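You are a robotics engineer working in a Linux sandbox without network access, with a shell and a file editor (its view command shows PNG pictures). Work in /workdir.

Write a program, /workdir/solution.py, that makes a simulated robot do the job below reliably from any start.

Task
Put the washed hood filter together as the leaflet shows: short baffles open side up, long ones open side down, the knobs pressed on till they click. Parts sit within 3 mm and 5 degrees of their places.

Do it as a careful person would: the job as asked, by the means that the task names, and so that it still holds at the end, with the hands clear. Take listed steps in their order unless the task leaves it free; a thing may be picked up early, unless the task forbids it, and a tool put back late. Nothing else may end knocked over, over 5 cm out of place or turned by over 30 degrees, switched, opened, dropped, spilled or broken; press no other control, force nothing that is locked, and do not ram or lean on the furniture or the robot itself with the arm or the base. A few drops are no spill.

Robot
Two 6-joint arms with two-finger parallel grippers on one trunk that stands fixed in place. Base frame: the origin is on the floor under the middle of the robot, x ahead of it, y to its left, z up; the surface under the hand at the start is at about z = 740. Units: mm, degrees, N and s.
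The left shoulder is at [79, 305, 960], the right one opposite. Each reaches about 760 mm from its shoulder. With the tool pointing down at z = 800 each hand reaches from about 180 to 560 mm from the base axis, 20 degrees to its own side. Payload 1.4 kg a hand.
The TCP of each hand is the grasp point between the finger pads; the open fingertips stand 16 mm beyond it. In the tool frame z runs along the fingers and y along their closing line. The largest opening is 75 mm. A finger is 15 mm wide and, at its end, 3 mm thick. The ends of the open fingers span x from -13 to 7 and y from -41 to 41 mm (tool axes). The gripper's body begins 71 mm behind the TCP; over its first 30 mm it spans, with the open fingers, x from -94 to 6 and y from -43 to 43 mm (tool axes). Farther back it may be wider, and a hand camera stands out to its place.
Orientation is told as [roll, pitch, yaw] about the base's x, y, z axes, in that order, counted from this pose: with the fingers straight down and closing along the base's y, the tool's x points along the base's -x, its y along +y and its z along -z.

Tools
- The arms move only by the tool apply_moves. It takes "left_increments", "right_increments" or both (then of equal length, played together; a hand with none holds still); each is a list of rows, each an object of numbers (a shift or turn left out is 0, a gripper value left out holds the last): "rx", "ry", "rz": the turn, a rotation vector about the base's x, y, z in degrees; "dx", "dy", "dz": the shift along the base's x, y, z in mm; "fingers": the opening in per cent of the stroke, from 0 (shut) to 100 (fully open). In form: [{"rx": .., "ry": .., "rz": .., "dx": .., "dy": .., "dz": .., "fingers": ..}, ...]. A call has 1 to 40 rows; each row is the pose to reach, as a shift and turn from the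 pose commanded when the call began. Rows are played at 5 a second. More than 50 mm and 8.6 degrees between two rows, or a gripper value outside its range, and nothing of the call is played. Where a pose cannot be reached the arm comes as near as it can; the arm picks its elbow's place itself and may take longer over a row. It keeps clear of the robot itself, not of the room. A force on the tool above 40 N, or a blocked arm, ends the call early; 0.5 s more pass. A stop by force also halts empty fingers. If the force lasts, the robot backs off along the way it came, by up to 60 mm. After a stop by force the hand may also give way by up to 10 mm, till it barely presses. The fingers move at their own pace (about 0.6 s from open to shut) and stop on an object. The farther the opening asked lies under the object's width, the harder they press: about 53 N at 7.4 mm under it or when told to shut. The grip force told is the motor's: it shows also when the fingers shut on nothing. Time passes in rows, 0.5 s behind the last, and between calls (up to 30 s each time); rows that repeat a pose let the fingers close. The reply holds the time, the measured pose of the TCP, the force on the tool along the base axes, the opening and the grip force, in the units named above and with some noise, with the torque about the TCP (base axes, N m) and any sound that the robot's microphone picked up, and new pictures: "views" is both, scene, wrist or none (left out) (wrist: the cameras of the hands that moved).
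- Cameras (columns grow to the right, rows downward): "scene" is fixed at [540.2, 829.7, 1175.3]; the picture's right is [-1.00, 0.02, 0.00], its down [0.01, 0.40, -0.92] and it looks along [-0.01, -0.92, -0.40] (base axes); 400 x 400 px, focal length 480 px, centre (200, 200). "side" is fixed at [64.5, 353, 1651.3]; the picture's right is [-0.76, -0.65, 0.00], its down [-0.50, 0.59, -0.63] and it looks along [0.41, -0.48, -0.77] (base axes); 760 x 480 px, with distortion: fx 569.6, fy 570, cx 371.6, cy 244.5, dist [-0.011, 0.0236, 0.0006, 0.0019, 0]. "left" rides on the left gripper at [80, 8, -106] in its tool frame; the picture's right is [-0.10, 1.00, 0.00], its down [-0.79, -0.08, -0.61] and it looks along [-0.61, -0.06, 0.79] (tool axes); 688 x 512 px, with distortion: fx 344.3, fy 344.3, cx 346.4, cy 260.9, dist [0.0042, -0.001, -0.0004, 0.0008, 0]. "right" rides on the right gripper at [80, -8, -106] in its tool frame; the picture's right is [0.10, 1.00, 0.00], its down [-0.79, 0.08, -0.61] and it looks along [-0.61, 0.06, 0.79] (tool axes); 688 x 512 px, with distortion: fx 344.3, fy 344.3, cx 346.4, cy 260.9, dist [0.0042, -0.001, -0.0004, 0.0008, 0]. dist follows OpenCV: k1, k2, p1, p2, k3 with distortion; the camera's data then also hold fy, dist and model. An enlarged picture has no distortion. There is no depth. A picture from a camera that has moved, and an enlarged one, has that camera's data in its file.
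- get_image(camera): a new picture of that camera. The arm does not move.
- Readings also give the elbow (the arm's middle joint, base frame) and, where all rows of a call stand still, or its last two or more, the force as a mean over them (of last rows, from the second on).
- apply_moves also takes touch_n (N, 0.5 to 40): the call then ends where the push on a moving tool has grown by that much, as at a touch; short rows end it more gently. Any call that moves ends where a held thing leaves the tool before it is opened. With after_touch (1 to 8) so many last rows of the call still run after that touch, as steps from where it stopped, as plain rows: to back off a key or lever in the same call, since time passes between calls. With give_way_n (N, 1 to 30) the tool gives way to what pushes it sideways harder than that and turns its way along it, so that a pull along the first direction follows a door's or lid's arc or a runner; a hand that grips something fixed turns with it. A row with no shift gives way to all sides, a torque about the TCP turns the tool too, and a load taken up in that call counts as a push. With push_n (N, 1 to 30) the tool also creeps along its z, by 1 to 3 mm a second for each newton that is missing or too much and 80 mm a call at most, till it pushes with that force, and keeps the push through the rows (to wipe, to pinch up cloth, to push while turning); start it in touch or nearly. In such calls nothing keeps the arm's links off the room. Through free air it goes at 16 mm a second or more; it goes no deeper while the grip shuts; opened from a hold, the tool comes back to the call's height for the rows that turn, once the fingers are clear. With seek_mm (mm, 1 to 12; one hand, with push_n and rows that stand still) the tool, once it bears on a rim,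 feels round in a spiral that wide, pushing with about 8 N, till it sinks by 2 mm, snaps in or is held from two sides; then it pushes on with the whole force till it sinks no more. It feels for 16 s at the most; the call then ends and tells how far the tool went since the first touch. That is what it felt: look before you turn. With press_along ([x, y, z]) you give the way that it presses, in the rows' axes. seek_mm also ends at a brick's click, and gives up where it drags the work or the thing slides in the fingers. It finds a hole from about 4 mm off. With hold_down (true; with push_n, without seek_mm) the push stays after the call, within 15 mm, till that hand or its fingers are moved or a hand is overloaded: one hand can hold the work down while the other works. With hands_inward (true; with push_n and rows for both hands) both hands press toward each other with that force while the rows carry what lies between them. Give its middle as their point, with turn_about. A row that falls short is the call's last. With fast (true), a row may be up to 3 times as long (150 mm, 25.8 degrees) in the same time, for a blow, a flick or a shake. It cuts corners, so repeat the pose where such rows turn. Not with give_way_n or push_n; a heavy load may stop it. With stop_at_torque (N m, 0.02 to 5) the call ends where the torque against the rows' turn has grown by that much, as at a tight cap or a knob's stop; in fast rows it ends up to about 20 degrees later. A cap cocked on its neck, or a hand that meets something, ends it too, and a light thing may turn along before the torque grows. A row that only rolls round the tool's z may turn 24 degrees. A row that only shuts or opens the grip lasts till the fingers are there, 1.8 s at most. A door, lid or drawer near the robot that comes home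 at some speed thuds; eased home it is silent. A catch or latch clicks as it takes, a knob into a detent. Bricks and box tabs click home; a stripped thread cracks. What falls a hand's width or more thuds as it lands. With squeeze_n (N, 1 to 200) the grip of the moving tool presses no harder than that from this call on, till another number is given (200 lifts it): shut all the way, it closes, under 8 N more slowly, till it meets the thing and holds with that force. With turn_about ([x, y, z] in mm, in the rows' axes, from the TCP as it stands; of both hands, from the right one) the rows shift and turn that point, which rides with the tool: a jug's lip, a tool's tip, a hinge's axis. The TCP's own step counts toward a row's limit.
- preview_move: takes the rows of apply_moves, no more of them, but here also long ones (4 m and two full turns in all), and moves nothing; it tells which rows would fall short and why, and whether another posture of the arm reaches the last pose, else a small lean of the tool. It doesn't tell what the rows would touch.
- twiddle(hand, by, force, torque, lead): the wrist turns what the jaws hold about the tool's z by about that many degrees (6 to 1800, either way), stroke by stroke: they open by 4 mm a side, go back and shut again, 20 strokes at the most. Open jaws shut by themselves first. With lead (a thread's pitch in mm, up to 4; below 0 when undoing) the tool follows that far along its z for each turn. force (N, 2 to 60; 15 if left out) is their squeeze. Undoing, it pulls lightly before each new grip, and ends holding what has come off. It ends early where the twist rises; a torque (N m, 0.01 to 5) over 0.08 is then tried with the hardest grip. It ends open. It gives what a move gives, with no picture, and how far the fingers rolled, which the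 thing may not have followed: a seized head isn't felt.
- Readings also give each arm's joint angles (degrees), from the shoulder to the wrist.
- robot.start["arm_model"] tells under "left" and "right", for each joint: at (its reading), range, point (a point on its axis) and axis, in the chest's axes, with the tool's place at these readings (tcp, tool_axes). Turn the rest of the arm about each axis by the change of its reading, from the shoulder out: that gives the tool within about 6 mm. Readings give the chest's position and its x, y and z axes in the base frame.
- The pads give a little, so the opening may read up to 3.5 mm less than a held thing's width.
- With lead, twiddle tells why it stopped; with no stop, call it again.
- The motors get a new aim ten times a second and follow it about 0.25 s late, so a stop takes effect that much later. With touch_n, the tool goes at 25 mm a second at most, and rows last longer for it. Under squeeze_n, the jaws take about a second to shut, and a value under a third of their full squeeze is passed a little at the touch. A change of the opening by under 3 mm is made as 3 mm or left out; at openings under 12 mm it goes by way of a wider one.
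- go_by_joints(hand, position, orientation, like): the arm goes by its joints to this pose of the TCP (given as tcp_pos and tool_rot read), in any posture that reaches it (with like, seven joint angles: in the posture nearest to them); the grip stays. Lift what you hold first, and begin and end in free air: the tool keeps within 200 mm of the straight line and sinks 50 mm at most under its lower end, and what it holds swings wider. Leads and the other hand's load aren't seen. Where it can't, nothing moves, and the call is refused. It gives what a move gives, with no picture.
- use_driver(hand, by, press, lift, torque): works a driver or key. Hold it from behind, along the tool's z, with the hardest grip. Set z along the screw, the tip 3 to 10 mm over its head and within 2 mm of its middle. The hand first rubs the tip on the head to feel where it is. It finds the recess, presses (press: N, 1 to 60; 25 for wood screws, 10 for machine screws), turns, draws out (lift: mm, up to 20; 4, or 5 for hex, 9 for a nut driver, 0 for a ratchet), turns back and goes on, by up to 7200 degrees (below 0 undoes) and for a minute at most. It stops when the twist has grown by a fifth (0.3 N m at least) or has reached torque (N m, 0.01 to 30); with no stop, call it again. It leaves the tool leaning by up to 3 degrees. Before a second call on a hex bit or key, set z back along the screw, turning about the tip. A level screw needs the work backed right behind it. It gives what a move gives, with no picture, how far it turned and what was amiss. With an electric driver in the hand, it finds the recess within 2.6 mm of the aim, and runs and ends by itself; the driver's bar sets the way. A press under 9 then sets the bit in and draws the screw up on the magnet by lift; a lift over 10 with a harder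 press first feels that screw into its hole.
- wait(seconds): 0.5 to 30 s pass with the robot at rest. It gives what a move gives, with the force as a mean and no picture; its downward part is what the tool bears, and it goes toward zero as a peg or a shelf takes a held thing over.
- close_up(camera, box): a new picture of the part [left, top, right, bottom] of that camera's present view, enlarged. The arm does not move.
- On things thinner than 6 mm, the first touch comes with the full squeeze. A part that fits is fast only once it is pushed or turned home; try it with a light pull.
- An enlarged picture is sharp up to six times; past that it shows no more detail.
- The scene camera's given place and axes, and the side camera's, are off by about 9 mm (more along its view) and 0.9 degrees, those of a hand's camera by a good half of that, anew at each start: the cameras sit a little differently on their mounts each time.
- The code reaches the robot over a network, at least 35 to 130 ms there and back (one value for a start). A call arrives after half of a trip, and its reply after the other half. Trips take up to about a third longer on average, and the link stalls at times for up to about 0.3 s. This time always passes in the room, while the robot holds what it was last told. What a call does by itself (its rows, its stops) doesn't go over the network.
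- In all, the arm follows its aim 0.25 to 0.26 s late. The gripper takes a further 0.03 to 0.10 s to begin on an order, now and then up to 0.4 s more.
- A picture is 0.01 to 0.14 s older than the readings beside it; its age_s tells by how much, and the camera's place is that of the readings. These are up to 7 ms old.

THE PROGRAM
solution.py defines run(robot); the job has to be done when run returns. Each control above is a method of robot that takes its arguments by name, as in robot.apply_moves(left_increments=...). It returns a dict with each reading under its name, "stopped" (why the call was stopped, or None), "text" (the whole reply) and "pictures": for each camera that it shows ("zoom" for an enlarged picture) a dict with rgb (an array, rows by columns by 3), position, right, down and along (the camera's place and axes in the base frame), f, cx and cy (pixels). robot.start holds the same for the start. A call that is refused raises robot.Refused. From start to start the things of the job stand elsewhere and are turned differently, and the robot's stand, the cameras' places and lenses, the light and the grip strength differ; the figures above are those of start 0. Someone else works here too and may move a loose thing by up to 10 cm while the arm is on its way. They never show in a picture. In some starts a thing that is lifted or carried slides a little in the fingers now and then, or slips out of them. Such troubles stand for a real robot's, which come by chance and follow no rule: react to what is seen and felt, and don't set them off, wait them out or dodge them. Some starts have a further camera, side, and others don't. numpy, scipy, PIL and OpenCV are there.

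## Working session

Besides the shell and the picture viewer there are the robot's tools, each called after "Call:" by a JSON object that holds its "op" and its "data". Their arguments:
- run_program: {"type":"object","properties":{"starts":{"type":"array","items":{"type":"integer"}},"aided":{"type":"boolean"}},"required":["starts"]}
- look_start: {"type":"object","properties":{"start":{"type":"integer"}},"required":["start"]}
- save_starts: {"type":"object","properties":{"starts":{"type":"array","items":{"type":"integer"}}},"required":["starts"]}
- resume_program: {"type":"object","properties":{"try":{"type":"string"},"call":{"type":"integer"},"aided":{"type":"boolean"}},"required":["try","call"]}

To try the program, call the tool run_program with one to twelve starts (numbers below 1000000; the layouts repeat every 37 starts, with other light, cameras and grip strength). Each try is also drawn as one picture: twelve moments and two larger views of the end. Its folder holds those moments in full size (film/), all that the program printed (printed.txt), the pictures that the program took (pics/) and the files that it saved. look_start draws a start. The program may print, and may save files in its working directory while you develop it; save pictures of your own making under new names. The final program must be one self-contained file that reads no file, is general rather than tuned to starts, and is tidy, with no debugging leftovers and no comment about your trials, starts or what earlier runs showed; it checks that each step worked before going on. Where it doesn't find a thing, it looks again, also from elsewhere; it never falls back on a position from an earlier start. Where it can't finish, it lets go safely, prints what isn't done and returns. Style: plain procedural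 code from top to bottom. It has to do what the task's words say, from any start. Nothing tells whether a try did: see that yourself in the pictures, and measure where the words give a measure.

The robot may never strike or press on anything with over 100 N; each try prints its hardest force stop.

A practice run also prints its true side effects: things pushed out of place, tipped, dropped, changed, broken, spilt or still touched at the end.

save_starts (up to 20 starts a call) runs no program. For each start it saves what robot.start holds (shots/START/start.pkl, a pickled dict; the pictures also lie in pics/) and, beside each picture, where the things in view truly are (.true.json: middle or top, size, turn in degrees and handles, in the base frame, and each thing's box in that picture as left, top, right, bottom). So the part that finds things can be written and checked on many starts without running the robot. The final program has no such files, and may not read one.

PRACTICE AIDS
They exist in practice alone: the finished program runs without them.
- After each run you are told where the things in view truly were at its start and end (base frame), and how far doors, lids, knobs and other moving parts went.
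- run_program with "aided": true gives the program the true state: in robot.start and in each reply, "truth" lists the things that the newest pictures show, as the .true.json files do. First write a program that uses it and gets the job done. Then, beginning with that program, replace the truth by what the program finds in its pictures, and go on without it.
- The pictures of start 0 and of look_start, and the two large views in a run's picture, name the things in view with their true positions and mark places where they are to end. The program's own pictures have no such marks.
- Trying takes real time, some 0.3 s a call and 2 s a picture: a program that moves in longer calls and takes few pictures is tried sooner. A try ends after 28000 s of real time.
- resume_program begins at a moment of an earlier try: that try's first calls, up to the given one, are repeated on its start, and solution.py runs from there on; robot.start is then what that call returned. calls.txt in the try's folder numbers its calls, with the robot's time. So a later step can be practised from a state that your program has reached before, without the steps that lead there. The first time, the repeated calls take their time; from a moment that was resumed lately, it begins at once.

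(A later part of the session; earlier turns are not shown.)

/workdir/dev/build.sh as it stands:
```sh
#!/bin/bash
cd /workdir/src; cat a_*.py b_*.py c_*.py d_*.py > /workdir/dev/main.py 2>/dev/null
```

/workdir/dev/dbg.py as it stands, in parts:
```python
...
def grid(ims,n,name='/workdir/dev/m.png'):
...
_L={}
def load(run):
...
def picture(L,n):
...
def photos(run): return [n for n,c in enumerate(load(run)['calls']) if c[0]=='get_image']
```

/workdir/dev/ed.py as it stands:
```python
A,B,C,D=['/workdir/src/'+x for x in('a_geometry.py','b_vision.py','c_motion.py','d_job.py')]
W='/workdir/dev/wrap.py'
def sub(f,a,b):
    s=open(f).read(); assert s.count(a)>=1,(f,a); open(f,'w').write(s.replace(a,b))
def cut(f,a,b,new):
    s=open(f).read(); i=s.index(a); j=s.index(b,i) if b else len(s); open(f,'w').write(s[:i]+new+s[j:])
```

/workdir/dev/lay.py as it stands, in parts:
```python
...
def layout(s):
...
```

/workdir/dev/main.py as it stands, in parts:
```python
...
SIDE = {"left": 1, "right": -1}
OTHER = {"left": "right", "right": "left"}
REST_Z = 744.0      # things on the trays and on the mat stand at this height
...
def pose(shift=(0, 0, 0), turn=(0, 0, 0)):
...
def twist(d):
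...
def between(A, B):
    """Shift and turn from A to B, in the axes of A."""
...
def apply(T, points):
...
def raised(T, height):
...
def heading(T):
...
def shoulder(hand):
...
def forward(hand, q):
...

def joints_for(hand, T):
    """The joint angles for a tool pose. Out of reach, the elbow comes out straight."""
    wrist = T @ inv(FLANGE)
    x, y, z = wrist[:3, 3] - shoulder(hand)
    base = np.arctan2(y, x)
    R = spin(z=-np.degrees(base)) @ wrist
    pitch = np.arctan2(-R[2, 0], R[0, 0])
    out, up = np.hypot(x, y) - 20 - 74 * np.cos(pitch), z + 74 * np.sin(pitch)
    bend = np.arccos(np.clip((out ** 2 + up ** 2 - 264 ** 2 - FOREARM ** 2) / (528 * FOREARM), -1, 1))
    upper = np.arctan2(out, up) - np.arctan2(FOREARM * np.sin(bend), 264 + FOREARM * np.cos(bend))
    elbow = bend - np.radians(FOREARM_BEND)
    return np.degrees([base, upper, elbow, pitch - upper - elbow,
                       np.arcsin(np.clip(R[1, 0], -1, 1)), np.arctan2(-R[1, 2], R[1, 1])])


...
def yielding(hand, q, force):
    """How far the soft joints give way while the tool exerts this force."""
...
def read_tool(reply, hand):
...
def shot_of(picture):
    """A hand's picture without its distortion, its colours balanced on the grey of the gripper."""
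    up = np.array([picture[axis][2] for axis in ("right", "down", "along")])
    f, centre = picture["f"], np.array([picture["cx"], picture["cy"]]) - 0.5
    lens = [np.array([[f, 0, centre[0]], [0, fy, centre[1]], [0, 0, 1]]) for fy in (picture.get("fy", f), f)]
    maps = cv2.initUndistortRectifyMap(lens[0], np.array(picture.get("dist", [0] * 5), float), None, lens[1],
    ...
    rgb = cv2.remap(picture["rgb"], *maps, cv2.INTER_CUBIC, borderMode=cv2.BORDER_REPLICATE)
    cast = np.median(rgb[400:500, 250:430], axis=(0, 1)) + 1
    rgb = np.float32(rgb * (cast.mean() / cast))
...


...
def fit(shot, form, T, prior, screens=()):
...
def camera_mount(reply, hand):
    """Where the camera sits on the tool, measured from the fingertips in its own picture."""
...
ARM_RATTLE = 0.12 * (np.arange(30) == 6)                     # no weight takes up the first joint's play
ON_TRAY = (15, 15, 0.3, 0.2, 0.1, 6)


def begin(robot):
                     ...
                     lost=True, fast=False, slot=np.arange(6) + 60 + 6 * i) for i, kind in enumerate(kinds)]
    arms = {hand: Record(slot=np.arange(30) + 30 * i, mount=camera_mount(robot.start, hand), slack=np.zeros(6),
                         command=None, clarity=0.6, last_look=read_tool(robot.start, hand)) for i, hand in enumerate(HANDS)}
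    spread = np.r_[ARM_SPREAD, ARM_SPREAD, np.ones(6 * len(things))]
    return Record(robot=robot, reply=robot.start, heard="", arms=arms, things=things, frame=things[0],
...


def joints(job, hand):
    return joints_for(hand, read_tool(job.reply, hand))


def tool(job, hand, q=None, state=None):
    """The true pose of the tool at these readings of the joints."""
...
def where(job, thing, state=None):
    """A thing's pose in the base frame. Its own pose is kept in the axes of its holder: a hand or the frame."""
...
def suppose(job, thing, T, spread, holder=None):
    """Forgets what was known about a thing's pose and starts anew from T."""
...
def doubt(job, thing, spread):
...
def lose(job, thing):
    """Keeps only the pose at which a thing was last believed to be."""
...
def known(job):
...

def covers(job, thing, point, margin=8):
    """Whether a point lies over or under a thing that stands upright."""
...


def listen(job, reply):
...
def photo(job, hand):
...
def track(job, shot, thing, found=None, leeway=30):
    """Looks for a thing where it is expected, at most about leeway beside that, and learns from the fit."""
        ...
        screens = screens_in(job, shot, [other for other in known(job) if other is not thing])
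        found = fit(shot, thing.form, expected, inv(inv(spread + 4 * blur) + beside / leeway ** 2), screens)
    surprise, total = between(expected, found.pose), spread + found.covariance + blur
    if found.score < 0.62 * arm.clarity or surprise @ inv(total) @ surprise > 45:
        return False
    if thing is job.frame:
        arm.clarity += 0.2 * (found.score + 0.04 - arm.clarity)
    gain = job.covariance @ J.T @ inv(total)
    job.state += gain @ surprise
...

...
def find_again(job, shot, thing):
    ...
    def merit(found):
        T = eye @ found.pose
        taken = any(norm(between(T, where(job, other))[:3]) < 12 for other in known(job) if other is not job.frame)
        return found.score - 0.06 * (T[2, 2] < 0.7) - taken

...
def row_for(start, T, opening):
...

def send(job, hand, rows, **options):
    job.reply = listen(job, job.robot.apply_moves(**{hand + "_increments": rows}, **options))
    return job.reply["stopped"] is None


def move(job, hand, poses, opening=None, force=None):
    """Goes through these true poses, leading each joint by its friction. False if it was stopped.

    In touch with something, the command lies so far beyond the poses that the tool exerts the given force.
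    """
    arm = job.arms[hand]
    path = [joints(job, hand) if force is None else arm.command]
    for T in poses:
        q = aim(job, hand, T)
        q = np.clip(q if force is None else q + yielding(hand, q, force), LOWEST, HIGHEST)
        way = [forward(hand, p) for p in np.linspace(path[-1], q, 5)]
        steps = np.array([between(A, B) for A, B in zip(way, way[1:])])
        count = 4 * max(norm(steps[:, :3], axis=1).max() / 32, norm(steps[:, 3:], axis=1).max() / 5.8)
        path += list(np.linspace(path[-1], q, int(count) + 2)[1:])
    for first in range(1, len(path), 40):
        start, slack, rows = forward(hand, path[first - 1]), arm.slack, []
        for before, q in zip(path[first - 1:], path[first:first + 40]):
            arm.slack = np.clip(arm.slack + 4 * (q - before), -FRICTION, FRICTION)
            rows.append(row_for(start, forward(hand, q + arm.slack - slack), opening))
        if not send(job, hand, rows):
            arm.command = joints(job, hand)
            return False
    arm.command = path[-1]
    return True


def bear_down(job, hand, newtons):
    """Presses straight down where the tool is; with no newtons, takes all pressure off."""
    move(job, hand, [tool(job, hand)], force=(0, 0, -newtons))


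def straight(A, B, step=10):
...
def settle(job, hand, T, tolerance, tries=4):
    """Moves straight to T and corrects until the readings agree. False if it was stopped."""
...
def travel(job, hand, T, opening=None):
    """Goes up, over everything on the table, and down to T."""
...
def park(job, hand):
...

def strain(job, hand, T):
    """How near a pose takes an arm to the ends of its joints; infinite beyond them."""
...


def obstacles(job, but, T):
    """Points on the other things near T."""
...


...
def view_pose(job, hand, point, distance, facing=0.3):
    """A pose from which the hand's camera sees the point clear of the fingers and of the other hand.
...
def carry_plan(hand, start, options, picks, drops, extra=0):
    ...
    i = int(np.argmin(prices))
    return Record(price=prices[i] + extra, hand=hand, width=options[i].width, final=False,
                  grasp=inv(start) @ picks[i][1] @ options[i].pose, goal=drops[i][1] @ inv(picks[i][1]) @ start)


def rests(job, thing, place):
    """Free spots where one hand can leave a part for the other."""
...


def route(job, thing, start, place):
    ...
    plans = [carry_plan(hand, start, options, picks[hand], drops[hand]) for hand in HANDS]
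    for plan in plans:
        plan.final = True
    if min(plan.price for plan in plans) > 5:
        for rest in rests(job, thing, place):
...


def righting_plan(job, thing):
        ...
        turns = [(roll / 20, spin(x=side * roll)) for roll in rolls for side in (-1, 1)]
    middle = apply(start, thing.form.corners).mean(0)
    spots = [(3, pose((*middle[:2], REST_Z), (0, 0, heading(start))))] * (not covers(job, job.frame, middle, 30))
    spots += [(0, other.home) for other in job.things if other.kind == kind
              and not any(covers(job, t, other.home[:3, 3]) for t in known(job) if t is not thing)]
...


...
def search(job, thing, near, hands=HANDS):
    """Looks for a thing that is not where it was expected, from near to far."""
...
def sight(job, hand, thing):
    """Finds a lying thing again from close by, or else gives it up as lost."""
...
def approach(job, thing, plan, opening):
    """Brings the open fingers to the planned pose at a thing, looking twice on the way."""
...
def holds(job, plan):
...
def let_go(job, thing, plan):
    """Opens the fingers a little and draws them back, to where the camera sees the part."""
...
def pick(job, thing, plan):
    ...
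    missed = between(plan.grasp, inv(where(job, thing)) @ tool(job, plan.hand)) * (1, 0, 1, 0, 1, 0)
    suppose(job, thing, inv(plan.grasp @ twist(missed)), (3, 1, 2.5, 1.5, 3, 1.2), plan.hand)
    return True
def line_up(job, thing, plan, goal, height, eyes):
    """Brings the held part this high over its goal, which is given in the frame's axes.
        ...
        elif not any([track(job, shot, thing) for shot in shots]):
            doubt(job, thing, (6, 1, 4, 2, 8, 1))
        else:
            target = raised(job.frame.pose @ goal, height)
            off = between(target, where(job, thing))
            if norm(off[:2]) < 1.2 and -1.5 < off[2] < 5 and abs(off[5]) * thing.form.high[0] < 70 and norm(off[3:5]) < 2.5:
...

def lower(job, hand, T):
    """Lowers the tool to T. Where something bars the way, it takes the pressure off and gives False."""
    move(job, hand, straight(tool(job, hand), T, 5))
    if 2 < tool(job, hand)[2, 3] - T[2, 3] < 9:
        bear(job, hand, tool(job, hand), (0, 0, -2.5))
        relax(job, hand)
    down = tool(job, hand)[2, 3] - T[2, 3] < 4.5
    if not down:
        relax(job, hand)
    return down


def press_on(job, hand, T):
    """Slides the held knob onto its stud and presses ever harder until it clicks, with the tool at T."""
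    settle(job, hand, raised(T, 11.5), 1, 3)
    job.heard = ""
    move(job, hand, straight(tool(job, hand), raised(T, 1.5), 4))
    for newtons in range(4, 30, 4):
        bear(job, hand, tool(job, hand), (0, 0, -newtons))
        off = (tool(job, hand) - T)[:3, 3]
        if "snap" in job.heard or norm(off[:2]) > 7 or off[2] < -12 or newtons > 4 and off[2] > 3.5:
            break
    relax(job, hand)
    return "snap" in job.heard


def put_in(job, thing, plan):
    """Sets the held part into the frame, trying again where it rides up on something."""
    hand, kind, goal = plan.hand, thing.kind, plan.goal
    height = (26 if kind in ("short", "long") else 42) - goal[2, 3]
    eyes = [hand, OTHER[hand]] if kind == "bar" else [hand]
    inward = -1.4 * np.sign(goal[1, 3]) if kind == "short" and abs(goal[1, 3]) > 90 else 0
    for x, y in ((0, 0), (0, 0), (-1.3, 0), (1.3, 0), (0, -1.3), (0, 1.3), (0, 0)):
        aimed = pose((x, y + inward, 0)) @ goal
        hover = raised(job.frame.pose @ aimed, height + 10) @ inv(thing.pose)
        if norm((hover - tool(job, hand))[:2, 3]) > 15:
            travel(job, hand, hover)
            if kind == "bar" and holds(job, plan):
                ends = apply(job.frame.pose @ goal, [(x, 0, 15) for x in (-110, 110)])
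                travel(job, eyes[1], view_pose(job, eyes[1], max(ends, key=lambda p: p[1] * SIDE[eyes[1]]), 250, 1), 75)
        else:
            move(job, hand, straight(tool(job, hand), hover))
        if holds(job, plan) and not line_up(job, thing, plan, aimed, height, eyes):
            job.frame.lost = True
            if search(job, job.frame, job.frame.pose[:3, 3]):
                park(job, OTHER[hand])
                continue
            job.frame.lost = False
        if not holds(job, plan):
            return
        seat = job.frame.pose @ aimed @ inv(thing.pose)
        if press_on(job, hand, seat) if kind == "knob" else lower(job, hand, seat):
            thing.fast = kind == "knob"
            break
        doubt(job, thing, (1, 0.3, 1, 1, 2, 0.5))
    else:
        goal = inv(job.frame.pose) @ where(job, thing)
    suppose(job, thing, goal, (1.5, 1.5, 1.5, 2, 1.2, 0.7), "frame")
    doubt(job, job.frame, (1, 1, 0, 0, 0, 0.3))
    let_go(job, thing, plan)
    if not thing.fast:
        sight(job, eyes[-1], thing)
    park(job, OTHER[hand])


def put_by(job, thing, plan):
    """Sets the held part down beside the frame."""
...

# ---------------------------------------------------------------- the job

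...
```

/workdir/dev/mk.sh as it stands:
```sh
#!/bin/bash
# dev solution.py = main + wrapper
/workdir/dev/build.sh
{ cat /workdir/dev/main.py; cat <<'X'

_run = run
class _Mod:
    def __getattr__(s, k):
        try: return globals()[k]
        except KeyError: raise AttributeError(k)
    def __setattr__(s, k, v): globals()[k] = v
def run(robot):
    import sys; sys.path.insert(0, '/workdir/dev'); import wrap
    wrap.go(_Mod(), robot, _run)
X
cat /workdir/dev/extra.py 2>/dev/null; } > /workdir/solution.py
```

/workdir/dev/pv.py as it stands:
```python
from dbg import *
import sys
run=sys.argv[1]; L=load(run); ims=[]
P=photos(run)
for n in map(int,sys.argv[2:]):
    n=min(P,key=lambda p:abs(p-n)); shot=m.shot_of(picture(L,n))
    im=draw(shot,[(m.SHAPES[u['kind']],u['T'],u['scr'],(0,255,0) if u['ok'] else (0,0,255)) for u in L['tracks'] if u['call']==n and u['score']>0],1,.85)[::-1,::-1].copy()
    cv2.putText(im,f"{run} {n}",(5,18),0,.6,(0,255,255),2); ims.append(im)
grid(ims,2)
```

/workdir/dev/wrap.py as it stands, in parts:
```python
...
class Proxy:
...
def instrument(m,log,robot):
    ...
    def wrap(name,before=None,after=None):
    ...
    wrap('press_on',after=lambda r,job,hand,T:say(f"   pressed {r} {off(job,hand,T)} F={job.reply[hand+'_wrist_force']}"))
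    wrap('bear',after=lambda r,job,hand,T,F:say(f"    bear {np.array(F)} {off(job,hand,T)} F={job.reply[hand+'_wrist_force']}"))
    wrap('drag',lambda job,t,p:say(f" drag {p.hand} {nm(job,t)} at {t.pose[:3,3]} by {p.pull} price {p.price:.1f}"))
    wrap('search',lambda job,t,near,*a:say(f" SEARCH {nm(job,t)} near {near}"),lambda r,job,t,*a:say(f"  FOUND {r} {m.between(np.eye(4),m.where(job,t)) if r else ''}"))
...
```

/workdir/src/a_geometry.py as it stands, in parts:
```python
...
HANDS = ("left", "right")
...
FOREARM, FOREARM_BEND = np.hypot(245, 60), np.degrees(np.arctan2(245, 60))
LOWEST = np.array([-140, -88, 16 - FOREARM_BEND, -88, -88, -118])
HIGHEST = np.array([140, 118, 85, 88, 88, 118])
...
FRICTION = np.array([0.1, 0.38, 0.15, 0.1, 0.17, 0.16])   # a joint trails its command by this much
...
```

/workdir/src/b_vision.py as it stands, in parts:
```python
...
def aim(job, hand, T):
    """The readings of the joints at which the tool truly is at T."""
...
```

```bash
cd /workdir/dev; cat > /tmp/e1.py <<'X'
from ed import *
# --- IK: never a straight elbow
sub(A,'''    """The joint angles for a tool pose. Out of reach, the elbow comes out straight."""''','''    """The joint angles for a tool pose. Out of reach, the arm stretches toward it as far as it may."""''')
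sub(A,'''    bend = np.arccos(np.clip((out ** 2 + up ** 2 - 264 ** 2 - FOREARM ** 2) / (528 * FOREARM), -1, 1))
''','''    bend = np.arccos(np.clip((out ** 2 + up ** 2 - 264 ** 2 - FOREARM ** 2) / (528 * FOREARM), -1, straightest))
''')
sub(A,'def joints_for(hand, T):','def joints_for(hand, T, straightest=np.cos(np.radians(16))):')
sub(B,'return joints_for(hand, read_tool(job.reply, hand))','return joints_for(hand, read_tool(job.reply, hand), straightest=1)')
sub(B,'''    arms = {hand: Record(slot=np.arange(30) + 30 * i, mount=camera_mount(robot.start, hand), slack=np.zeros(6),
                         command=None, clarity=0.6, last_look=read_tool(robot.start, hand)) for i, hand in enumerate(HANDS)}
''','''    arms = {hand: Record(slot=np.arange(30) + 30 * i, mount=camera_mount(robot.start, hand), clarity=0.6,
                         command=joints_for(hand, read_tool(robot.start, hand)), slack=0, trim=0,
                         last_look=read_tool(robot.start, hand)) for i, hand in enumerate(HANDS)}
''')
cut(C,'def move(job','def bear_down','''def move(job, hand, poses, opening=None, force=None):
    """Goes through these true poses. False if it was stopped.

    Each joint's command leads it by its friction (slack) and by what else it was last seen to trail (trim).
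    With a force, the command lies so far beyond the poses that the tool exerts that force on what it touches.
    """
    arm = job.arms[hand]
    if force is None:
        arm.trim = np.clip(arm.command - arm.slack - joints(job, hand), -1.8, 1.8)
    path = [arm.command - arm.slack - arm.trim]
    for T in poses:
        q = aim(job, hand, T)
        q = np.clip(q if force is None else q + yielding(hand, q, force), LOWEST, HIGHEST)
        way = [forward(hand, p) for p in np.linspace(path[-1], q, 5)]
        steps = np.array([between(A, B) for A, B in zip(way, way[1:])])
        count = 4 * max(norm(steps[:, :3], axis=1).max() / 32, norm(steps[:, 3:], axis=1).max() / 5.8)
        path += list(np.linspace(path[-1], q, int(count) + 2)[1:])
    for first in range(1, len(path), 40):
        start, rows = forward(hand, arm.command), []
        for before, q in zip(path[first - 1:], path[first:first + 40]):
            arm.slack = np.clip(arm.slack + 4 * (q - before), -FRICTION, FRICTION)
            arm.command = q + arm.slack + arm.trim
            rows.append(row_for(start, forward(hand, arm.command), opening))
        if not send(job, hand, rows):
            return False
    return True


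''')
sub(C,'''    job.reply = listen(job, job.robot.apply_moves(**{hand + "_increments": rows}, **options))
    return job.reply["stopped"] is None
''','''    job.reply = listen(job, job.robot.apply_moves(**{hand + "_increments": rows}))
    if job.reply["stopped"]:
        job.arms[hand].command, job.arms[hand].slack = joints(job, hand), 0
    return not job.reply["stopped"]
''')
sub(C,'def send(job, hand, rows, **options):','def send(job, hand, rows):')
cut(C,'def strain(','def obstacles','''def leeway(q):
    return np.minimum(q - LOWEST, HIGHEST - q)


def strain(job, hand, T):
    """How near a pose takes an arm to the ends of its joints; infinite beyond them."""
    if (leeway(joints_for(hand, T, straightest=1)) < (-6, -6, -17, -6, -6, -6)).any():
        return np.inf
    margin = leeway(aim(job, hand, T))
    return np.sum((12 / margin) ** 2) if margin.min() > 2.5 else np.inf


def within_reach(job, thing, T):
    """The pose T of a held part, tilted as little as need be for the arm to reach it, and no lower."""
    for lean in sorted(range(-14, 15), key=abs):
        P = pose(T[:3, 3], lean * job.frame.pose[:3, 1]) @ pose(-T[:3, 3]) @ T
        P = raised(P, apply(T, thing.form.corners)[:, 2].min() - apply(P, thing.form.corners)[:, 2].min())
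        if leeway(aim(job, thing.holder, P @ inv(thing.pose))).min() > 0.5:
            return P
    return T


def tool_for(job, thing, T):
    return within_reach(job, thing, T) @ inv(thing.pose)


''')
sub(C,'leeway(','clearance(')
cut(C,'    return Record(price=prices[i] + extra','def rests','''    return Record(price=prices[i] + extra, hand=hand, width=options[i].width, hold=options[i].pose,
                  grasp=inv(start) @ picks[i][1] @ options[i].pose, start=picks[i][1], goal=drops[i][1])


''')
sub(C,'''    for plan in plans:
        plan.final = True
''','')
X
python /tmp/e1.py; grep -n "final" ../src/*.py wrap.py
```

```text
../src/c_motion.py:224:    return Record(price=prices[i] + extra, hand=hand, width=options[i].width, final=False,
../src/c_motion.py:247:        plan.final = True
wrap.py:46:    for n in('put_in','put_by'): wrap(n,lambda job,t,p,n=n:say(f" {n} {nm(job,t)} to {p.goal[:3,3]} final={p.final}"),lambda r,job,t,p:say(f"  put {inframe(job,t)} lost={t.lost} holder={t.holder}"))
wrap.py:65:    finally:Traceback (most recent call last):
  File "/tmp/e1.py", line 1, in <module>
    from ed import *
ModuleNotFoundError: No module named 'ed'
```

```bash
cd /workdir/dev; export PYTHONPATH=/workdir/dev; python /tmp/e1.py; cat > /tmp/e2.py <<'X'
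from ed import *
sub(C,"    if (clearance(joints_for(hand, T, straightest=1)) < (-6, -6, -17, -6, -6, -6)).any():","    if clearance(joints_for(hand, T)).min() < -6:")
sub(B,'''ON_TRAY = (15, 15, 0.3, 0.2, 0.1, 6)
''','''ON_TRAY = (15, 15, 0.3, 0.2, 0.1, 6)
SLID = np.array([7, 1, 4, 2, 8, 1])                          # how far a part may slide in the fingers
''')
sub(B,'''        found = fit(shot, thing.form, expected, inv(inv(spread + 4 * blur) + beside / leeway ** 2), screens)
''','''        found = fit(shot, thing.form, expected, inv(inv(spread + 4 * blur) + beside / leeway ** 2), screens)
        if thing.holder in HANDS and found.score < 0.85 * arm.clarity:
            slid = fit(shot, thing.form, expected, spread + np.diag(SLID ** 2), screens)
            if slid.score > max(found.score + 0.08, 0.7 * arm.clarity):
                doubt(job, thing, SLID)
                return track(job, shot, thing, slid)
''')
sub(B,'''        T = eye @ found.pose
        taken = any(norm(between(T, where(job, other))[:3]) < 12 for other in known(job) if other is not job.frame)
''','''        T = eye @ found.pose
        taken = any(norm(middle(T, thing) - middle(where(job, other), other)) < 14 for other in known(job) if other is not job.frame)
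''')
sub(B,'''def covers(job''','''def middle(T, thing):
    return apply(T, (0, 0, thing.form.high[2] / 2))


def covers(job''')
sub(C,'''    middle = apply(start, thing.form.corners).mean(0)
    spots = [(3, pose((*middle[:2], REST_Z), (0, 0, heading(start))))] * (not covers(job, job.frame, middle, 30))
''','''    centre = middle(start, thing)
    spots = [(3, pose((*centre[:2], REST_Z), (0, 0, heading(start))))] * (not covers(job, job.frame, centre, 30))
''')
sub(D,'''    suppose(job, thing, inv(plan.grasp @ twist(missed)), (3, 1, 2.5, 1.5, 3, 1.2), plan.hand)''','''    suppose(job, thing, inv(plan.hold @ twist(missed)), (3, 1, 2.5, 1.5, 3, 1.2), plan.hand)''')
sub(D,'''            doubt(job, thing, (6, 1, 4, 2, 8, 1))
        else:
            target = raised(job.frame.pose @ goal, height)
''','''            doubt(job, thing, SLID)
        else:
            target = within_reach(job, thing, raised(job.frame.pose @ goal, height))
''')
cut(D,'def lower(','def put_in','''def lower(job, hand, T):
    """Lowers the tool to T and takes the pressure off. False where something bars the way."""
    move(job, hand, straight(tool(job, hand), T, 5))
    if 2 < tool(job, hand)[2, 3] - T[2, 3] < 9:
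        bear_down(job, hand, 3)
    left = tool(job, hand)[2, 3] - T[2, 3]
    if left > 2:
        bear_down(job, hand, 0)
    return left < 4.5


def press_on(job, hand, T):
    """Slides the held knob over its stud till it drops on, then presses ever harder till it clicks, the tool at T."""
    out = np.r_[T[:2, 3] - shoulder(hand)[:2], 0]
    out /= norm(out)
    settle(job, hand, pose(-3.5 * out) @ raised(T, 11.5), 1, 3)
    job.heard = ""
    for distance in (-3.5, 1, 5, 8, -4, -9):
        height = min(tool(job, hand)[2, 3] - T[2, 3], 10)
        move(job, hand, straight(tool(job, hand), pose(distance * out) @ raised(T, height), 2.5), force=(0, 0, -4))
        if tool(job, hand)[2, 3] - T[2, 3] < 4.5:
            break
    for newtons in range(8, 30, 4):
        off = (tool(job, hand) - T)[:3, 3]
        if "snap" in job.heard or norm(off[:2]) > 12 or not -12 < off[2] < 4.5:
            break
        bear_down(job, hand, newtons)
    bear_down(job, hand, 0)
    return "snap" in job.heard


''')
cut(D,'def put_in','# ---------------------------------------------------------------- the job','''def put_in(job, thing, plan):
    """Sets the held part into the frame, trying again where it rides up on something. False if it won't go in."""
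    hand, kind, goal = plan.hand, thing.kind, plan.goal
    height = (26 if kind in ("short", "long") else 42) - goal[2, 3]
    eyes = [hand, OTHER[hand]] if kind == "bar" else [hand]
    inward = -1.4 * np.sign(goal[1, 3]) if kind == "short" and abs(goal[1, 3]) > 90 else 0
    for x, y in ((0, 0), (0, 0), (0, -1.5), (0, 1.5), (-1.5, 0), (1.5, 0), (0, 0)):
        aimed = pose((x, y + inward, 0)) @ goal
        hover = tool_for(job, thing, raised(job.frame.pose @ aimed, height + 10))
        if norm((hover - tool(job, hand))[:2, 3]) > 20:
            travel(job, hand, hover)
            if kind == "bar" and holds(job, plan):
                ends = apply(job.frame.pose @ goal, [(x, 0, 15) for x in (-110, 110)])
                travel(job, eyes[1], view_pose(job, eyes[1], max(ends, key=lambda p: p[1] * SIDE[eyes[1]]), 250, 1), 75)
        else:
            move(job, hand, straight(tool(job, hand), hover))
        if holds(job, plan) and not line_up(job, thing, plan, aimed, height, eyes):
            job.frame.lost = True
            if search(job, job.frame, job.frame.pose[:3, 3]):
                park(job, OTHER[hand])
                continue
            job.frame.lost = False
        if not holds(job, plan):
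            return False
        seat = tool_for(job, thing, job.frame.pose @ aimed)
        if press_on(job, hand, seat) if kind == "knob" else lower(job, hand, seat):
            thing.fast = kind == "knob"
            leave_in_frame(job, thing, plan, goal, eyes[-1])
            return True
        doubt(job, thing, (1, 0.3, 1, 1, 2, 0.5))
        doubt(job, job.frame, (1, 1, 0, 0, 0, 0.3))
    return False


def leave_in_frame(job, thing, plan, T, eye):
    suppose(job, thing, T, (1.5, 1.5, 1.5, 2, 1.2, 0.7), "frame")
    doubt(job, job.frame, (1, 1, 0, 0, 0, 0.3))
    let_go(job, thing, plan)
    if not thing.fast:
        sight(job, eye, thing)
    park(job, OTHER[plan.hand])


def put_by(job, thing, plan, goal):
    """Sets the held part down beside the frame."""
    hand = plan.hand
    park(job, OTHER[hand])
    travel(job, hand, tool_for(job, thing, raised(goal, 15)))
    if holds(job, plan):
        shot = photo(job, hand)
        track(job, shot, job.frame)
        track(job, shot, thing)
        lower(job, hand, tool_for(job, thing, goal))
        suppose(job, thing, goal, (3, 3, 1, 1, 1, 2))
        let_go(job, thing, plan)
        if goal[2, 2] > 0.99:
            sight(job, hand, thing)
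        else:
            lose(job, thing)


def carry(job, thing, plan):
    """Picks a part up and sets it down as planned. One that won't go in is put back, to be taken anew."""
    goal, plan.goal = plan.goal, inv(job.frame.pose) @ plan.goal
    if not pick(job, thing, plan):
        return
    if not covers(job, job.frame, goal[:3, 3]):
        put_by(job, thing, plan, goal)
    elif not put_in(job, thing, plan) and holds(job, plan):
        if covers(job, job.frame, plan.start[:3, 3]):
            leave_in_frame(job, thing, plan, inv(job.frame.pose) @ where(job, thing), plan.hand)
        else:
            put_by(job, thing, plan, plan.start)
    if thing.holder in HANDS:
        lose(job, thing)


def drag(job, thing, plan):
    """Draws a thing nearer with the tips of the open fingers, pulling harder as long as it does not follow."""
    hand, distance, step = plan.hand, norm(plan.pull), 12 if thing is job.frame else 45
    if not approach(job, thing, plan, plan.opening):
        return
    start, way, gone, newtons = where(job, thing) @ plan.grasp, plan.pull / distance, 0, 0
    while gone < distance + 3 and newtons < 30:
        goal = pose(way * min(gone + step, distance + 12)) @ start
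        move(job, hand, straight(tool(job, hand), goal), force=newtons * way if newtons else None)
        before, gone = gone, max(gone, (tool(job, hand) - start)[:3, 3] @ way)
        newtons += 4 * (gone - before < 4)
    bear_down(job, hand, 0)
    move(job, hand, straight(tool(job, hand), raised(pose(-4 * way) @ tool(job, hand), 50)))
    thing.pose = pose(way * max(gone - 6, 0)) @ thing.pose
    lose(job, thing)


''')
sub(W,'''    for n in('put_in','put_by'): wrap(n,lambda job,t,p,n=n:say(f" {n} {nm(job,t)} to {p.goal[:3,3]} final={p.final}"),lambda r,job,t,p:say(''','''    for n in('put_in','put_by'): wrap(n,lambda job,t,p,*a,n=n:say(f" {n} {nm(job,t)} to {(a[0] if a else p.goal)[:3,3]}"),lambda r,job,t,p,*a:say(''')
cut(W,"    wrap('bear'","    wrap('drag'",'''    def mv(r,job,hand,P,opening=None,force=None):
        if force is not None: say(f"    force {np.array(force)} at {m.tool(job,hand)[:3,3]} off {off(job,hand,P[-1])} F={job.reply[hand+'_wrist_force']}")
        elif np.abs(job.arms[hand].trim).max()>1.75: say(f"    TRIM {hand} {job.arms[hand].trim}")
    wrap('move',after=mv)
    def wr(r,job,t,T):
        if np.abs(r-T).max()>.01: say(f"    TILT {m.between(T,r)}")
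    wrap('within_reach',after=wr)
''')
X
python /tmp/e2.py; ./mk.sh; python -c "import main"; cat t3.py; python t3.py 2>&1 | tail -30
```

```text
# planner dry run on true layouts
from dbg import *
import lay,sys
N={'frame':'filter frame','short':'short baffle','long':'long baffle','bar':'clamp bar','knob':'black snap knob'}
class R:
    def __init__(s,st): s.start=st
def setup(i):
    st=pickle.load(open(f'../shots/{i}/start.pkl','rb')); job=m.begin(R(st)); L=lay.layout(i)
    for kind in N:
        for th,t in zip([t for t in job.things if t.kind==kind],L[N[kind]]):
            th.home=th.pose=m.pose((*t['centre'][:2],744),(0,0,t['yaw']+(0 if kind=='bar' else 90))); th.lost=False
    return job
if __name__=='__main__':
  for i in map(int,sys.argv[1:]):
    job=setup(i); t0=time.time(); p=m.frame_drag_plan(job); o=f'F{m.norm(p.pull):.0f}({p.hand[0]}{p.price:.0f})'; job.frame.pose=m.pose(p.pull)@job.frame.pose
    for kind,places in m.PLACES.items():
        supply=np.mean([t.pose[:3,3] for t in m.known(job) if t.kind==kind],axis=0); o+=' | '
        for place in sorted(places,key=lambda P:-m.norm((job.frame.pose@P)[:3,3]-supply)):
            th=min([t for t in job.things if t.kind==kind and t.place is None],key=lambda t:t.pose[0,3]); o+=' '
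            for k in range(4):
                p=m.route(job,th,th.pose,place)
                if p.price>8 and kind in('short','long') and not m.covers(job,job.frame,th.pose[:3,3]):
                    d=m.drag_plan(job,th,place)
                    if d.price<p.price: th.pose=m.pose(d.pull)@th.pose; o+=f'd{m.norm(d.pull):.0f}'; continue
                o+=f'{p.hand[0].upper()}{p.price:.0f}'
                if p.price==np.inf or p.final: break
                th.pose=p.goal
            th.pose=job.frame.pose@place; th.place=place
    print(i,o,round(time.time()-t0),flush=True)
Traceback (most recent call last):
  File "/workdir/dev/t3.py", line 2, in <module>
    from dbg import *
  File "/workdir/dev/dbg.py", line 1, in <module>
    import main as m, numpy as np, cv2, pickle, time
  File "/workdir/dev/main.py", line 9, in <module>
    import cv2
ModuleNotFoundError: No module named 'cv2'Traceback (most recent call last):
  File "<string>", line 1, in <module>
    import main
  File "/workdir/dev/main.py", line 9, in <module>
    import cv2
ModuleNotFoundError: No module named 'cv2'
```

```bash
cd /workdir/dev; echo $PYTHONPATH; cat > e.sh <<'X'
#!/bin/bash
cd /workdir/dev; PYTHONPATH=/workdir/dev:$PYTHONPATH python - && ./mk.sh && python -c "import main"
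X
chmod +x e.sh; sed -i 's/if p.price==np.inf or p.final: break/if p.price==np.inf or m.norm((p.goal-job.frame.pose@place)[:3,3])<1: break/' t3.py; python -c "import main"; OMP_NUM_THREADS=1 python t3.py 0 14
```

```text
0 F0(r1) |  R2 L5R1 L3 L3 d70L2 |  R2 R2 d40R2 d100R1 |  R1 R1 |  R4L2 R1 R1 R0 16
14 F30(l1) |  L2 L1 L1 d70L1 d130L2 |  R6L1 d40R6L1 d100R5 d130d40R3 |  L1 L1 |  L1 L2 R5 R0 17
```

```bash
cd /workdir; tail -32 runs/013_start11/trace.txt | cut -c1-170; cd dev; python - <<'X'
import lay,numpy as np
L=lay.layout(11)
for k,v in L.items(): print(k,[(np.round(t['centre'][:2]).tolist(),round(t['yaw'])) for t in v])
X
cat t4.py
```

```text
  35      #52 l short3 ok 0.72 [ 1.5  0.7  0.8  0.3 -0.2 -0.2]
  37      #53 l frame0 ok 0.62 [-0.5  0.2 -0.6 -0.   0.  -0.1]
  37      #54 l short4 ok 0.73 [-0.7 -1.3  1.   0.6  0.   0. ]
  37      #55 l short3 ok 0.72 [-0.3  0.4 -0.1  0.6 -0.  -0. ]
  37      #56 l short2 ok 0.76 [ 0.1 -0.2  0.7  0.1 -0.1 -0. ]
  39      #57 l frame0 ok 0.66 [-0.6 -1.9 -0.1 -0.   0.2 -0.2]
  41      #58 l frame0 ok 0.48 [ 1.6  0.6  0.1 -0.1 -0.1  0.1]
  41 Traceback (most recent call last):
  File "/workdir/dev/wrap.py", line 63, in go
    try: (entry or m.run)(px)
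         ~~~~~~~~~~~~~~~~^^^^
  File "solution.py", line 1303, in run
    trouble = assemble(job)
  File "solution.py", line 1282, in assemble
    for thing in survey(job):
                 ~~~~~~^^^^^
  File "/workdir/dev/wrap.py", line 27, in g
    r=f(*a,**k)
  File "solution.py", line 1042, in survey
    if thing.lost and not search(job, thing, max(alike or [frame.pose[:3, 3]], key=lambda p: p[0]) + (30, 0, 0)):
                          ~~~~~~^^^^^^^^^^^^^^^^^^^^^^^^^^^^^^^^^^^^^^^^^^^^^^^^^^^^^^^^^^^^^^^^^^^^^^^^^^^^^^^^
  File "/workdir/dev/wrap.py", line 27, in g
    r=f(*a,**k)
  File "solution.py", line 1322, in search
    r=_search(job,thing,near,*a); job.views=-999
  File "solution.py", line 1014, in search
    shot = look_at(job, hand, point)
  File "solution.py", line 1327, in look_at
    if job.views>7: raise SystemError('search too long')
                    ^^^^^^^^^^^^^^^^^^^^^^^^^^^^^^^^^^^^
SystemError: search too long

filter frame [([604.0, 31.0], -86)]
short baffle [([370.0, 383.0], 0), ([433.0, 386.0], -2), ([496.0, 380.0], 0), ([559.0, 383.0], -2), ([622.0, 377.0], 0)]
long baffle [([461.0, -280.0], 2), ([524.0, -272.0], 4), ([587.0, -272.0], 2), ([649.0, -264.0], 4)]
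clamp bar [([340.0, 47.0], -89), ([388.0, 48.0], -89)]
black snap knob [([393.0, -201.0], -87), ([396.0, -255.0], -87), ([400.0, -309.0], -87), ([403.0, -362.0], -87)]
# replay the survey's finding on logged pictures
from dbg import *
import dbg,sys,tr
class R:
    def __init__(s,L):
        s.start=dict(L['calls'][0][2]); s.start['pictures']={c:{**p,'rgb':cv2.imdecode(p['rgb'],1)} for c,p in s.start['pictures'].items()}
    def get_image(s,camera): return dict(text='',pictures={camera:s.p})
for run in sys.argv[1:]:
    L=load(run); r=R(L); job=m.begin(r); o=''; t0=time.time(); T={}
    for i,n in enumerate(photos(run)[:12]):
        job.reply=L['calls'][n-1][2]; r.p=picture(L,n); shot=m.photo(job,L['calls'][n][1]['camera'])
        for t in L['calls'][n][2]['truth']: T[tuple(t['centre'])]=t
        if not job.frame.lost: 
            ok=m.track(job,shot,job.frame); o+='t' if ok else '-'
            if i==6 and not ok: job.frame.lost=True
        if job.frame.lost: m.find_frame(job,shot); o+='F' if not job.frame.lost else 'f'
        elif i%6>1: m.enter_parts(job,shot); o+=str(len(m.known(job)))
        o+=' '
    err=[]
    for th in m.known(job):
        g=min(T.values(),key=lambda t:m.norm(np.array(t['centre'][:2])-th.pose[:2,3])); err.append(f"{th.kind[0]}{m.norm(np.array(g['centre'][:2])-th.pose[:2,3]):.0f}"+('' if g['name']==tr.N[th.kind] else '!!'))
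    print(run,o,' '.join(err),[round(a.clarity,2) for a in job.arms.values()],round(time.time()-t0),flush=True); dbg._L.clear()
```

```bash
cd /workdir; grep -n "short\|SEARCH" runs/013_start11/trace.txt | cut -c1-120 | head -30; cd dev; python pv.py 013_start11 10 12 29 31
```

```text
1:   0  SEARCH frame0 near [550  40]
15:  11      #12 l short1 ok 0.76 [-1.9 -2.7  2.5  0.3  0.1 -2.4]
16:  11      #13 l short2 ok 0.77 [-0.8 -2.6  2.1  0.9  0.1 -0.4]
17:  11      #14 l short3 ok 0.73 [ 0.1 -7.1  1.4  1.1  0.  -0.4]
18:  11      #15 l short4 ok 0.68 [ 2.4 -6.   0.7 -0.1  0.1 -1.7]
20:  13      #17 l short4 ok 0.76 [-0.1 -0.2  0.4  0.8  0.1 -0.6]
21:  13      #18 l short3 ok 0.76 [0.  0.4 0.5 1.  0.  0.1]
45:  26  SEARCH short5 near [658.2 378.6 744. ]
47:  29      #43 l short3 ok 0.76 [ 0.1  0.7 -0.3  0.6 -0.  -0. ]
48:  29      #44 l short4 ok 0.76 [-0.   0.2 -0.2  0.3 -0.  -0.2]
50:  31      #46 l short3 ok 0.77 [ 0.1  0.7 -0.2  0.3  0.  -0.1]
52:  33      #48 l short2 ok 0.76 [-0.5 -0.3  1.   0.3 -0.  -0. ]
53:  33      #49 l short4 ok 0.76 [-0.1 -1.1  1.1  0.5 -0.  -0.1]
54:  33      #50 l short3 ok 0.77 [ 0.  -0.4  0.7  0.7  0.  -0. ]
55:  35      #52 l short3 ok 0.72 [ 1.5  0.7  0.8  0.3 -0.2 -0.2]
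57:  37      #54 l short4 ok 0.73 [-0.7 -1.3  1.   0.6  0.   0. ]
58:  37      #55 l short3 ok 0.72 [-0.3  0.4 -0.1  0.6 -0.  -0. ]
59:  37      #56 l short2 ok 0.76 [ 0.1 -0.2  0.7  0.1 -0.1 -0. ]
```

View /workdir/dev/m.png

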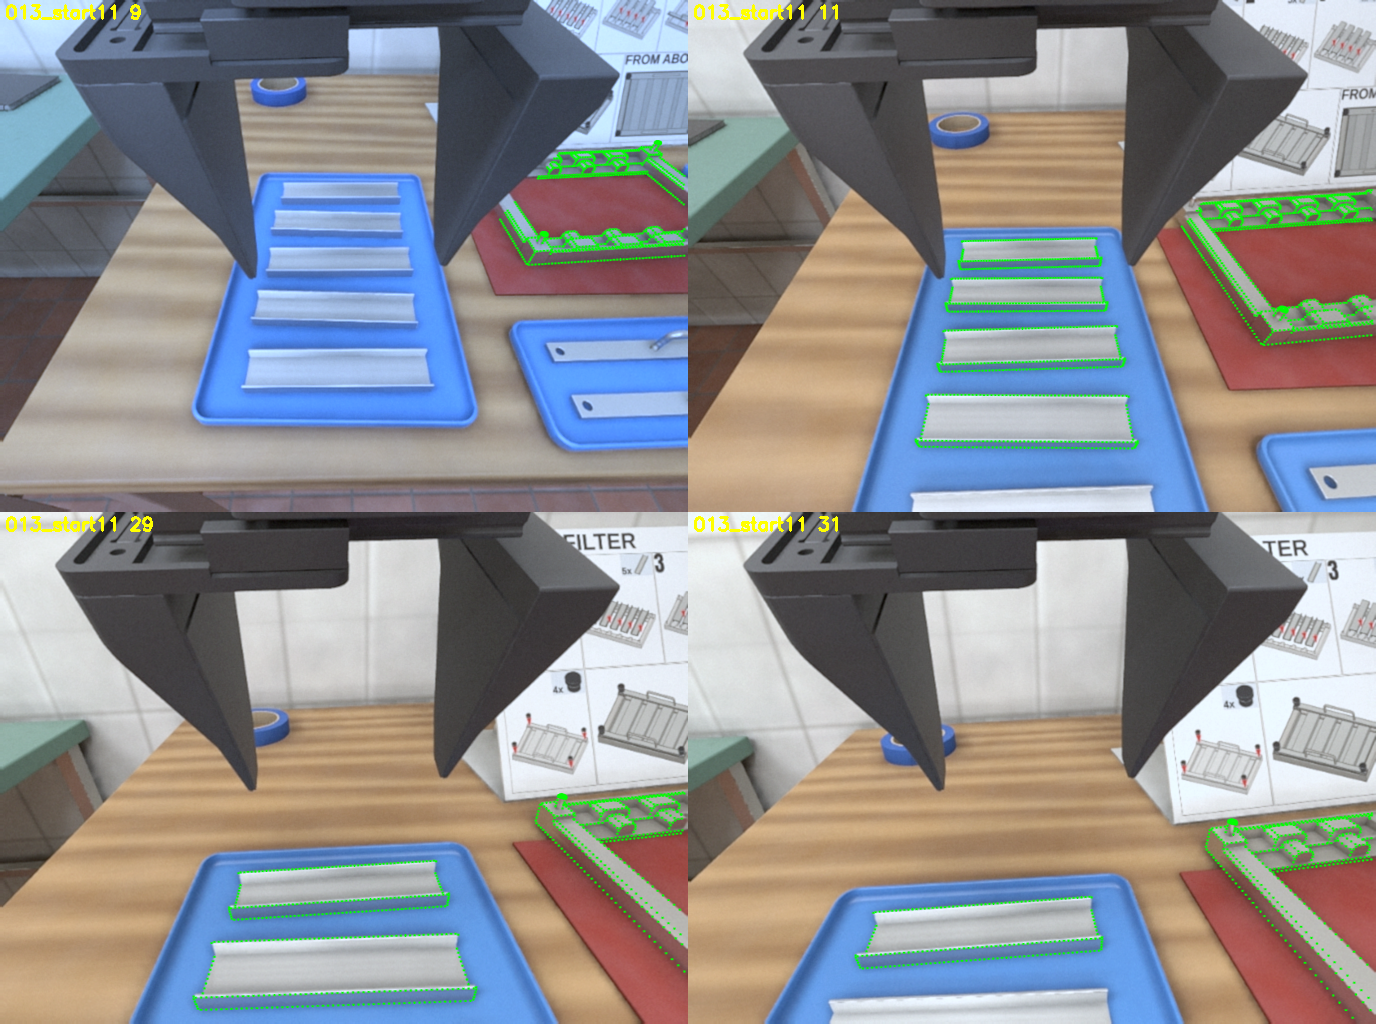

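```bash
cd /workdir/dev; python - <<'X'
from dbg import *
import dbg
S={'left':[],'right':[]}
for run in ['013_start0','013_start8','013_start9','013_start11','013_start7']:
    L=load(run)
    for n in photos(run)[::3]:
        p=picture(L,n); S[L['calls'][n][1]['camera']].append(p['rgb'].max(2))
    dbg._L.clear()
ims=[]
for h in S:
    a=np.percentile(np.array(S[h]),97,axis=0).astype(np.uint8); im=cv2.cvtColor(a,cv2.COLOR_GRAY2BGR)
    for x in range(0,688,50): cv2.line(im,(x,500),(x,511),(0,0,255)); cv2.putText(im,str(x),(x,270),0,.35,(0,0,255))
    for y in range(250,512,25): cv2.putText(im,str(y),(0,y),0,.35,(0,0,255))
    ims.append(im[250:])
grid(ims,2)
X
```

```text
(no output)
```

View /workdir/dev/m.png

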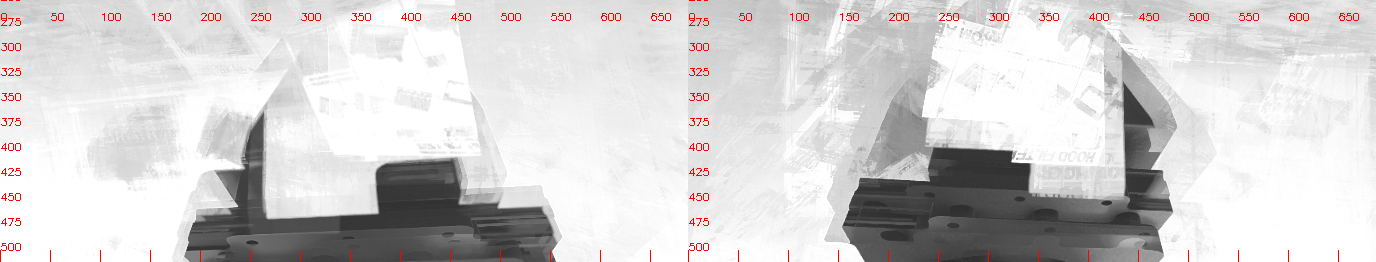

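```bash
cd /workdir/dev; python - <<'X'
from dbg import *
import dbg
for run in ['013_start0','013_start8','013_start9','013_start11','013_start7','013_start14','013_start5','013_start1']:
    L=load(run); R={'left':[],'right':[]}
    for t in L['tracks']:
        if t['ok'] and t['kind'] in('long','short') and not t['held']:
            p=picture(L,t['call']); rgb=p['rgb']
            P=m.apply(t['T'],[(x,y,12.85 if t['kind']=='long' else 1.4) for x in np.linspace(-60,60,13) for y in(-5,0,5)]); u=np.round(np.array([p['cx'],p['cy']])+p['f']*P[:,:2]/P[:,2:]).astype(int)
            u=u[(u>0).all(1)&(u<(688,300)).all(1)]
            if len(u)<30: continue
            c=np.median(rgb[u[:,1],u[:,0]],0)+1
            f=lambda a:(lambda r:r[[0,2]]/r[1]*100-100)(c/(np.median(a,axis=(0,1))+1))
            R[t['hand']].append(np.r_[f(rgb[400:500,250:430]),f(rgb[476:510,220:450])])
    for h in R:
        a=np.array(R[h])
        if len(a): print(run,h[0],len(a),'med',np.median(a,0).round(),'min',a.min(0).round(),'max',a.max(0).round())
    dbg._L.clear()
X
```

```text
013_start0 l 31 med [-4. -2. -5. -4.] min [-15. -16. -15. -13.] max [ 5. 10.  7. 10.]
013_start0 r 34 med [-4. -7. -1. -4.] min [ -9. -28.  -8.  -9.] max [17.  4.  3.  7.]
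013_start8 l 40 med [-5. -3. -5. -2.] min [-14. -13. -14. -13.] max [ 0. 10.  1.  6.]
013_start8 r 28 med [-5. -4. -1. -5.] min [ -8. -22.  -7.  -8.] max [8. 6. 1. 8.]
013_start9 l 45 med [-7. -2. -1. -3.] min [-23. -12. -25.  -6.] max [ 1. 20.  1. 32.]
013_start9 r 23 med [-3. -6. -2. -1.] min [ -5. -24.  -7. -11.] max [12.  3.  3.  8.]
013_start11 l 17 med [-2.  1. -8. -1.] min [-3. -1. -9. -5.] max [-1.  6. -4.  8.]
013_start11 r 5 med [-5. -2.  0. -3.] min [-6. -3.  0. -4.] max [-4. -1.  1. -2.]
013_start7 l 39 med [-5. -3.  0. -4.] min [-17. -11. -22.  -7.] max [ 3.  9.  2. 27.]
013_start7 r 25 med [-3. -7. -1. -4.] min [ -7. -17.  -2.  -9.] max [ 8. -1.  2.  0.]
013_start14 l 29 med [-7. -1. -4. -1.] min [-18.  -9. -17.  -4.] max [-1. 15. -1. 19.]
013_start14 r 5 med [-1.  0. -6. -2.] min [-3. -1. -7. -2.] max [ 0.  1. -2.  1.]
013_start5 l 26 med [-8. -1. -3.  0.] min [-18.  -9. -18.  -4.] max [ 5.  9.  1. 29.]
013_start5 r 13 med [-5. -4. -3. -2.] min [-8. -9. -9. -5.] max [-1.  1.  0.  0.]
013_start1 l 22 med [-3.  1. -8.  1.] min [-17. -11. -19. -12.] max [2. 6. 3. 7.]
013_start1 r 12 med [-2. -4. -6. -4.] min [-11. -12.  -9. -17.] max [-0.  6. -0.  4.]
```

```bash
cd /workdir/dev; ./e.sh <<'X'
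from ed import *
sub(B,'rgb[400:500, 250:430]','rgb[476:510, 220:450]')
sub(D,'max(alike or [frame.pose[:3, 3]], key=lambda p: p[0]) + (30, 0, 0)','np.mean(alike or [frame.pose[:3, 3]], axis=0)')
X
cd ..; grep -n "SEARCH\|FOUND\|drag\|pick \|FILL" runs/013_start1/trace.txt | cut -c1-140 | tail -14;  grep -n "SEARCH\|FOUND\|drag\|pick \|FILL" runs/013_start5/trace.txt | cut -c1-140 | tail -6; grep -n "SEARCH\|FOUND\|drag\|pick \|FILL" runs/013_start14/trace.txt | cut -c1-140 | tail -6; cat dev/t7.py
```

```text
1:   0  SEARCH frame0 near [550  40]
3:   3   FOUND True [605.8 -66.6 744.   -0.   -0.   -1.6]
48:  26 FILL short [   0.  -104.1    3.5] t=84
49:  26  pick left short1 at [420.7 289.3 744. ] up=1.00 g=[ 31.3 -16.2  20.8] z=[-5.7  0.  -8.2] price 7.0
71:  49  pick right short1 at [613.9  -0.3 747.1] up=1.00 g=[ 47.1 -16.2  20.4] z=[-6.4  0.  -7.7] price 2.5
90:  68 FILL short [  0.  -52.1   3.5] t=150
91:  68  pick left short5 at [483.6 290.5 744.2] up=1.00 g=[-31.3  16.2  20.8] z=[ 5.7  0.  -8.2] price 6.2
110:  88  pick right short5 at [613.7   0.6 747.4] up=1.00 g=[-46.3 -16.2  20.8] z=[ 5.7 -0.  -8.2] price 2.2
137: 113 FILL short [0.  0.  3.5] t=210
138: 113  pick left short4 at [546.2 283.5 744.1] up=1.00 g=[ 56.3 -16.2  20.8] z=[-5.7  0.  -8.2] price 5.2
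157: 134 FILL short [ 0.  52.1  3.5] t=242
158: 134  drag left short2 at [608.9 284.9 744. ] by [-39.9   2.4  -0. ] price 6.2
169: 148  SEARCH short2 near [570.  288.1 744. ]
172: 150   FOUND True [ 683.2  278.2  747.4 -125.9  126.8   -0.1]
161: 130   FOUND True [567.1 364.4 744.6   0.9  -0.8 -90.7]
162: 130  pick left short1 at [567.1 364.4 744.6] up=1.00 g=[ 30.2 -16.2  21.2] z=[-4.7  0.  -8.8] price 1.7
179: 147 FILL short [  0.  104.1   3.5] t=269
180: 147  drag left short2 at [700.5 360.3 743.9] by [-130.    -3.2   -0. ] price 11.3
196: 165  SEARCH short2 near [570.2 358.6 743.6]
199: 167   FOUND True [644.9 359.8 761.   71.4 -70.5 -67.8]
143: 126   FOUND True [554.3 475.  744.    1.2  -1.1 -79.1]
144: 126  pick left short3 at [554.3 475.  744. ] up=1.00 g=[ 28.8 -16.2  21.3] z=[-3.4  0.  -9.4] price 1.2
163: 147 FILL short [  0.  104.1   3.5] t=272
164: 147  drag left short2 at [649.6 491.7 744. ] by [-126.8  -28.8   -0. ] price 7.0
180: 167  SEARCH short2 near [521.3 463.9 743.8]
183: 169   FOUND True [577.5 477.4 762.3  76.9 -60.4 -58.2]
from dbg import *
import dbg,sys
ims=[]
for run in sys.argv[1:]:
    L=load(run); R={'short':[],'long':[]}
    for t in L['tracks']:
        if t['ok'] and not t['held'] and t['kind'] in R and t['score']>.5 and t['world'][2,2]>.99 and t['world'][2,3]<746 and len(R[t['kind']])<12:
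            shot=m.shot_of(picture(L,t['call'])); g=np.mgrid[-60:61:4,-13:13.1:1].reshape(2,-1).T; P=m.apply(t['T'],np.c_[g,np.full(len(g),12.85)])
            ok=m.in_picture(shot,P)
            for s,pl,gr in t['scr']: ok&=~m.behind(s,pl,P,gr)
            v=cv2.remap(shot.tone,np.float32(m.pixels(shot,P))[None],None,1)[0].mean(1).reshape(31,27); ok=ok.reshape(31,27).all(1)
            if ok.sum()<5: continue
            p=np.median(v[ok],0); x=np.arange(27); R[t['kind']].append(np.std(p-np.polyval(np.polyfit(x,p,1),x))*100)
            if t['kind']=='long' and t['score']<.62 and len(ims)<2: ims.append(draw(shot,[(m.SHAPES['long'],t['T'],t['scr'],(0,255,0))])[:300][::-1,::-1])
    print(run,np.array(R['short']).round(1),np.array(R['long']).round(1)); dbg._L.clear()
grid(ims,2)
```

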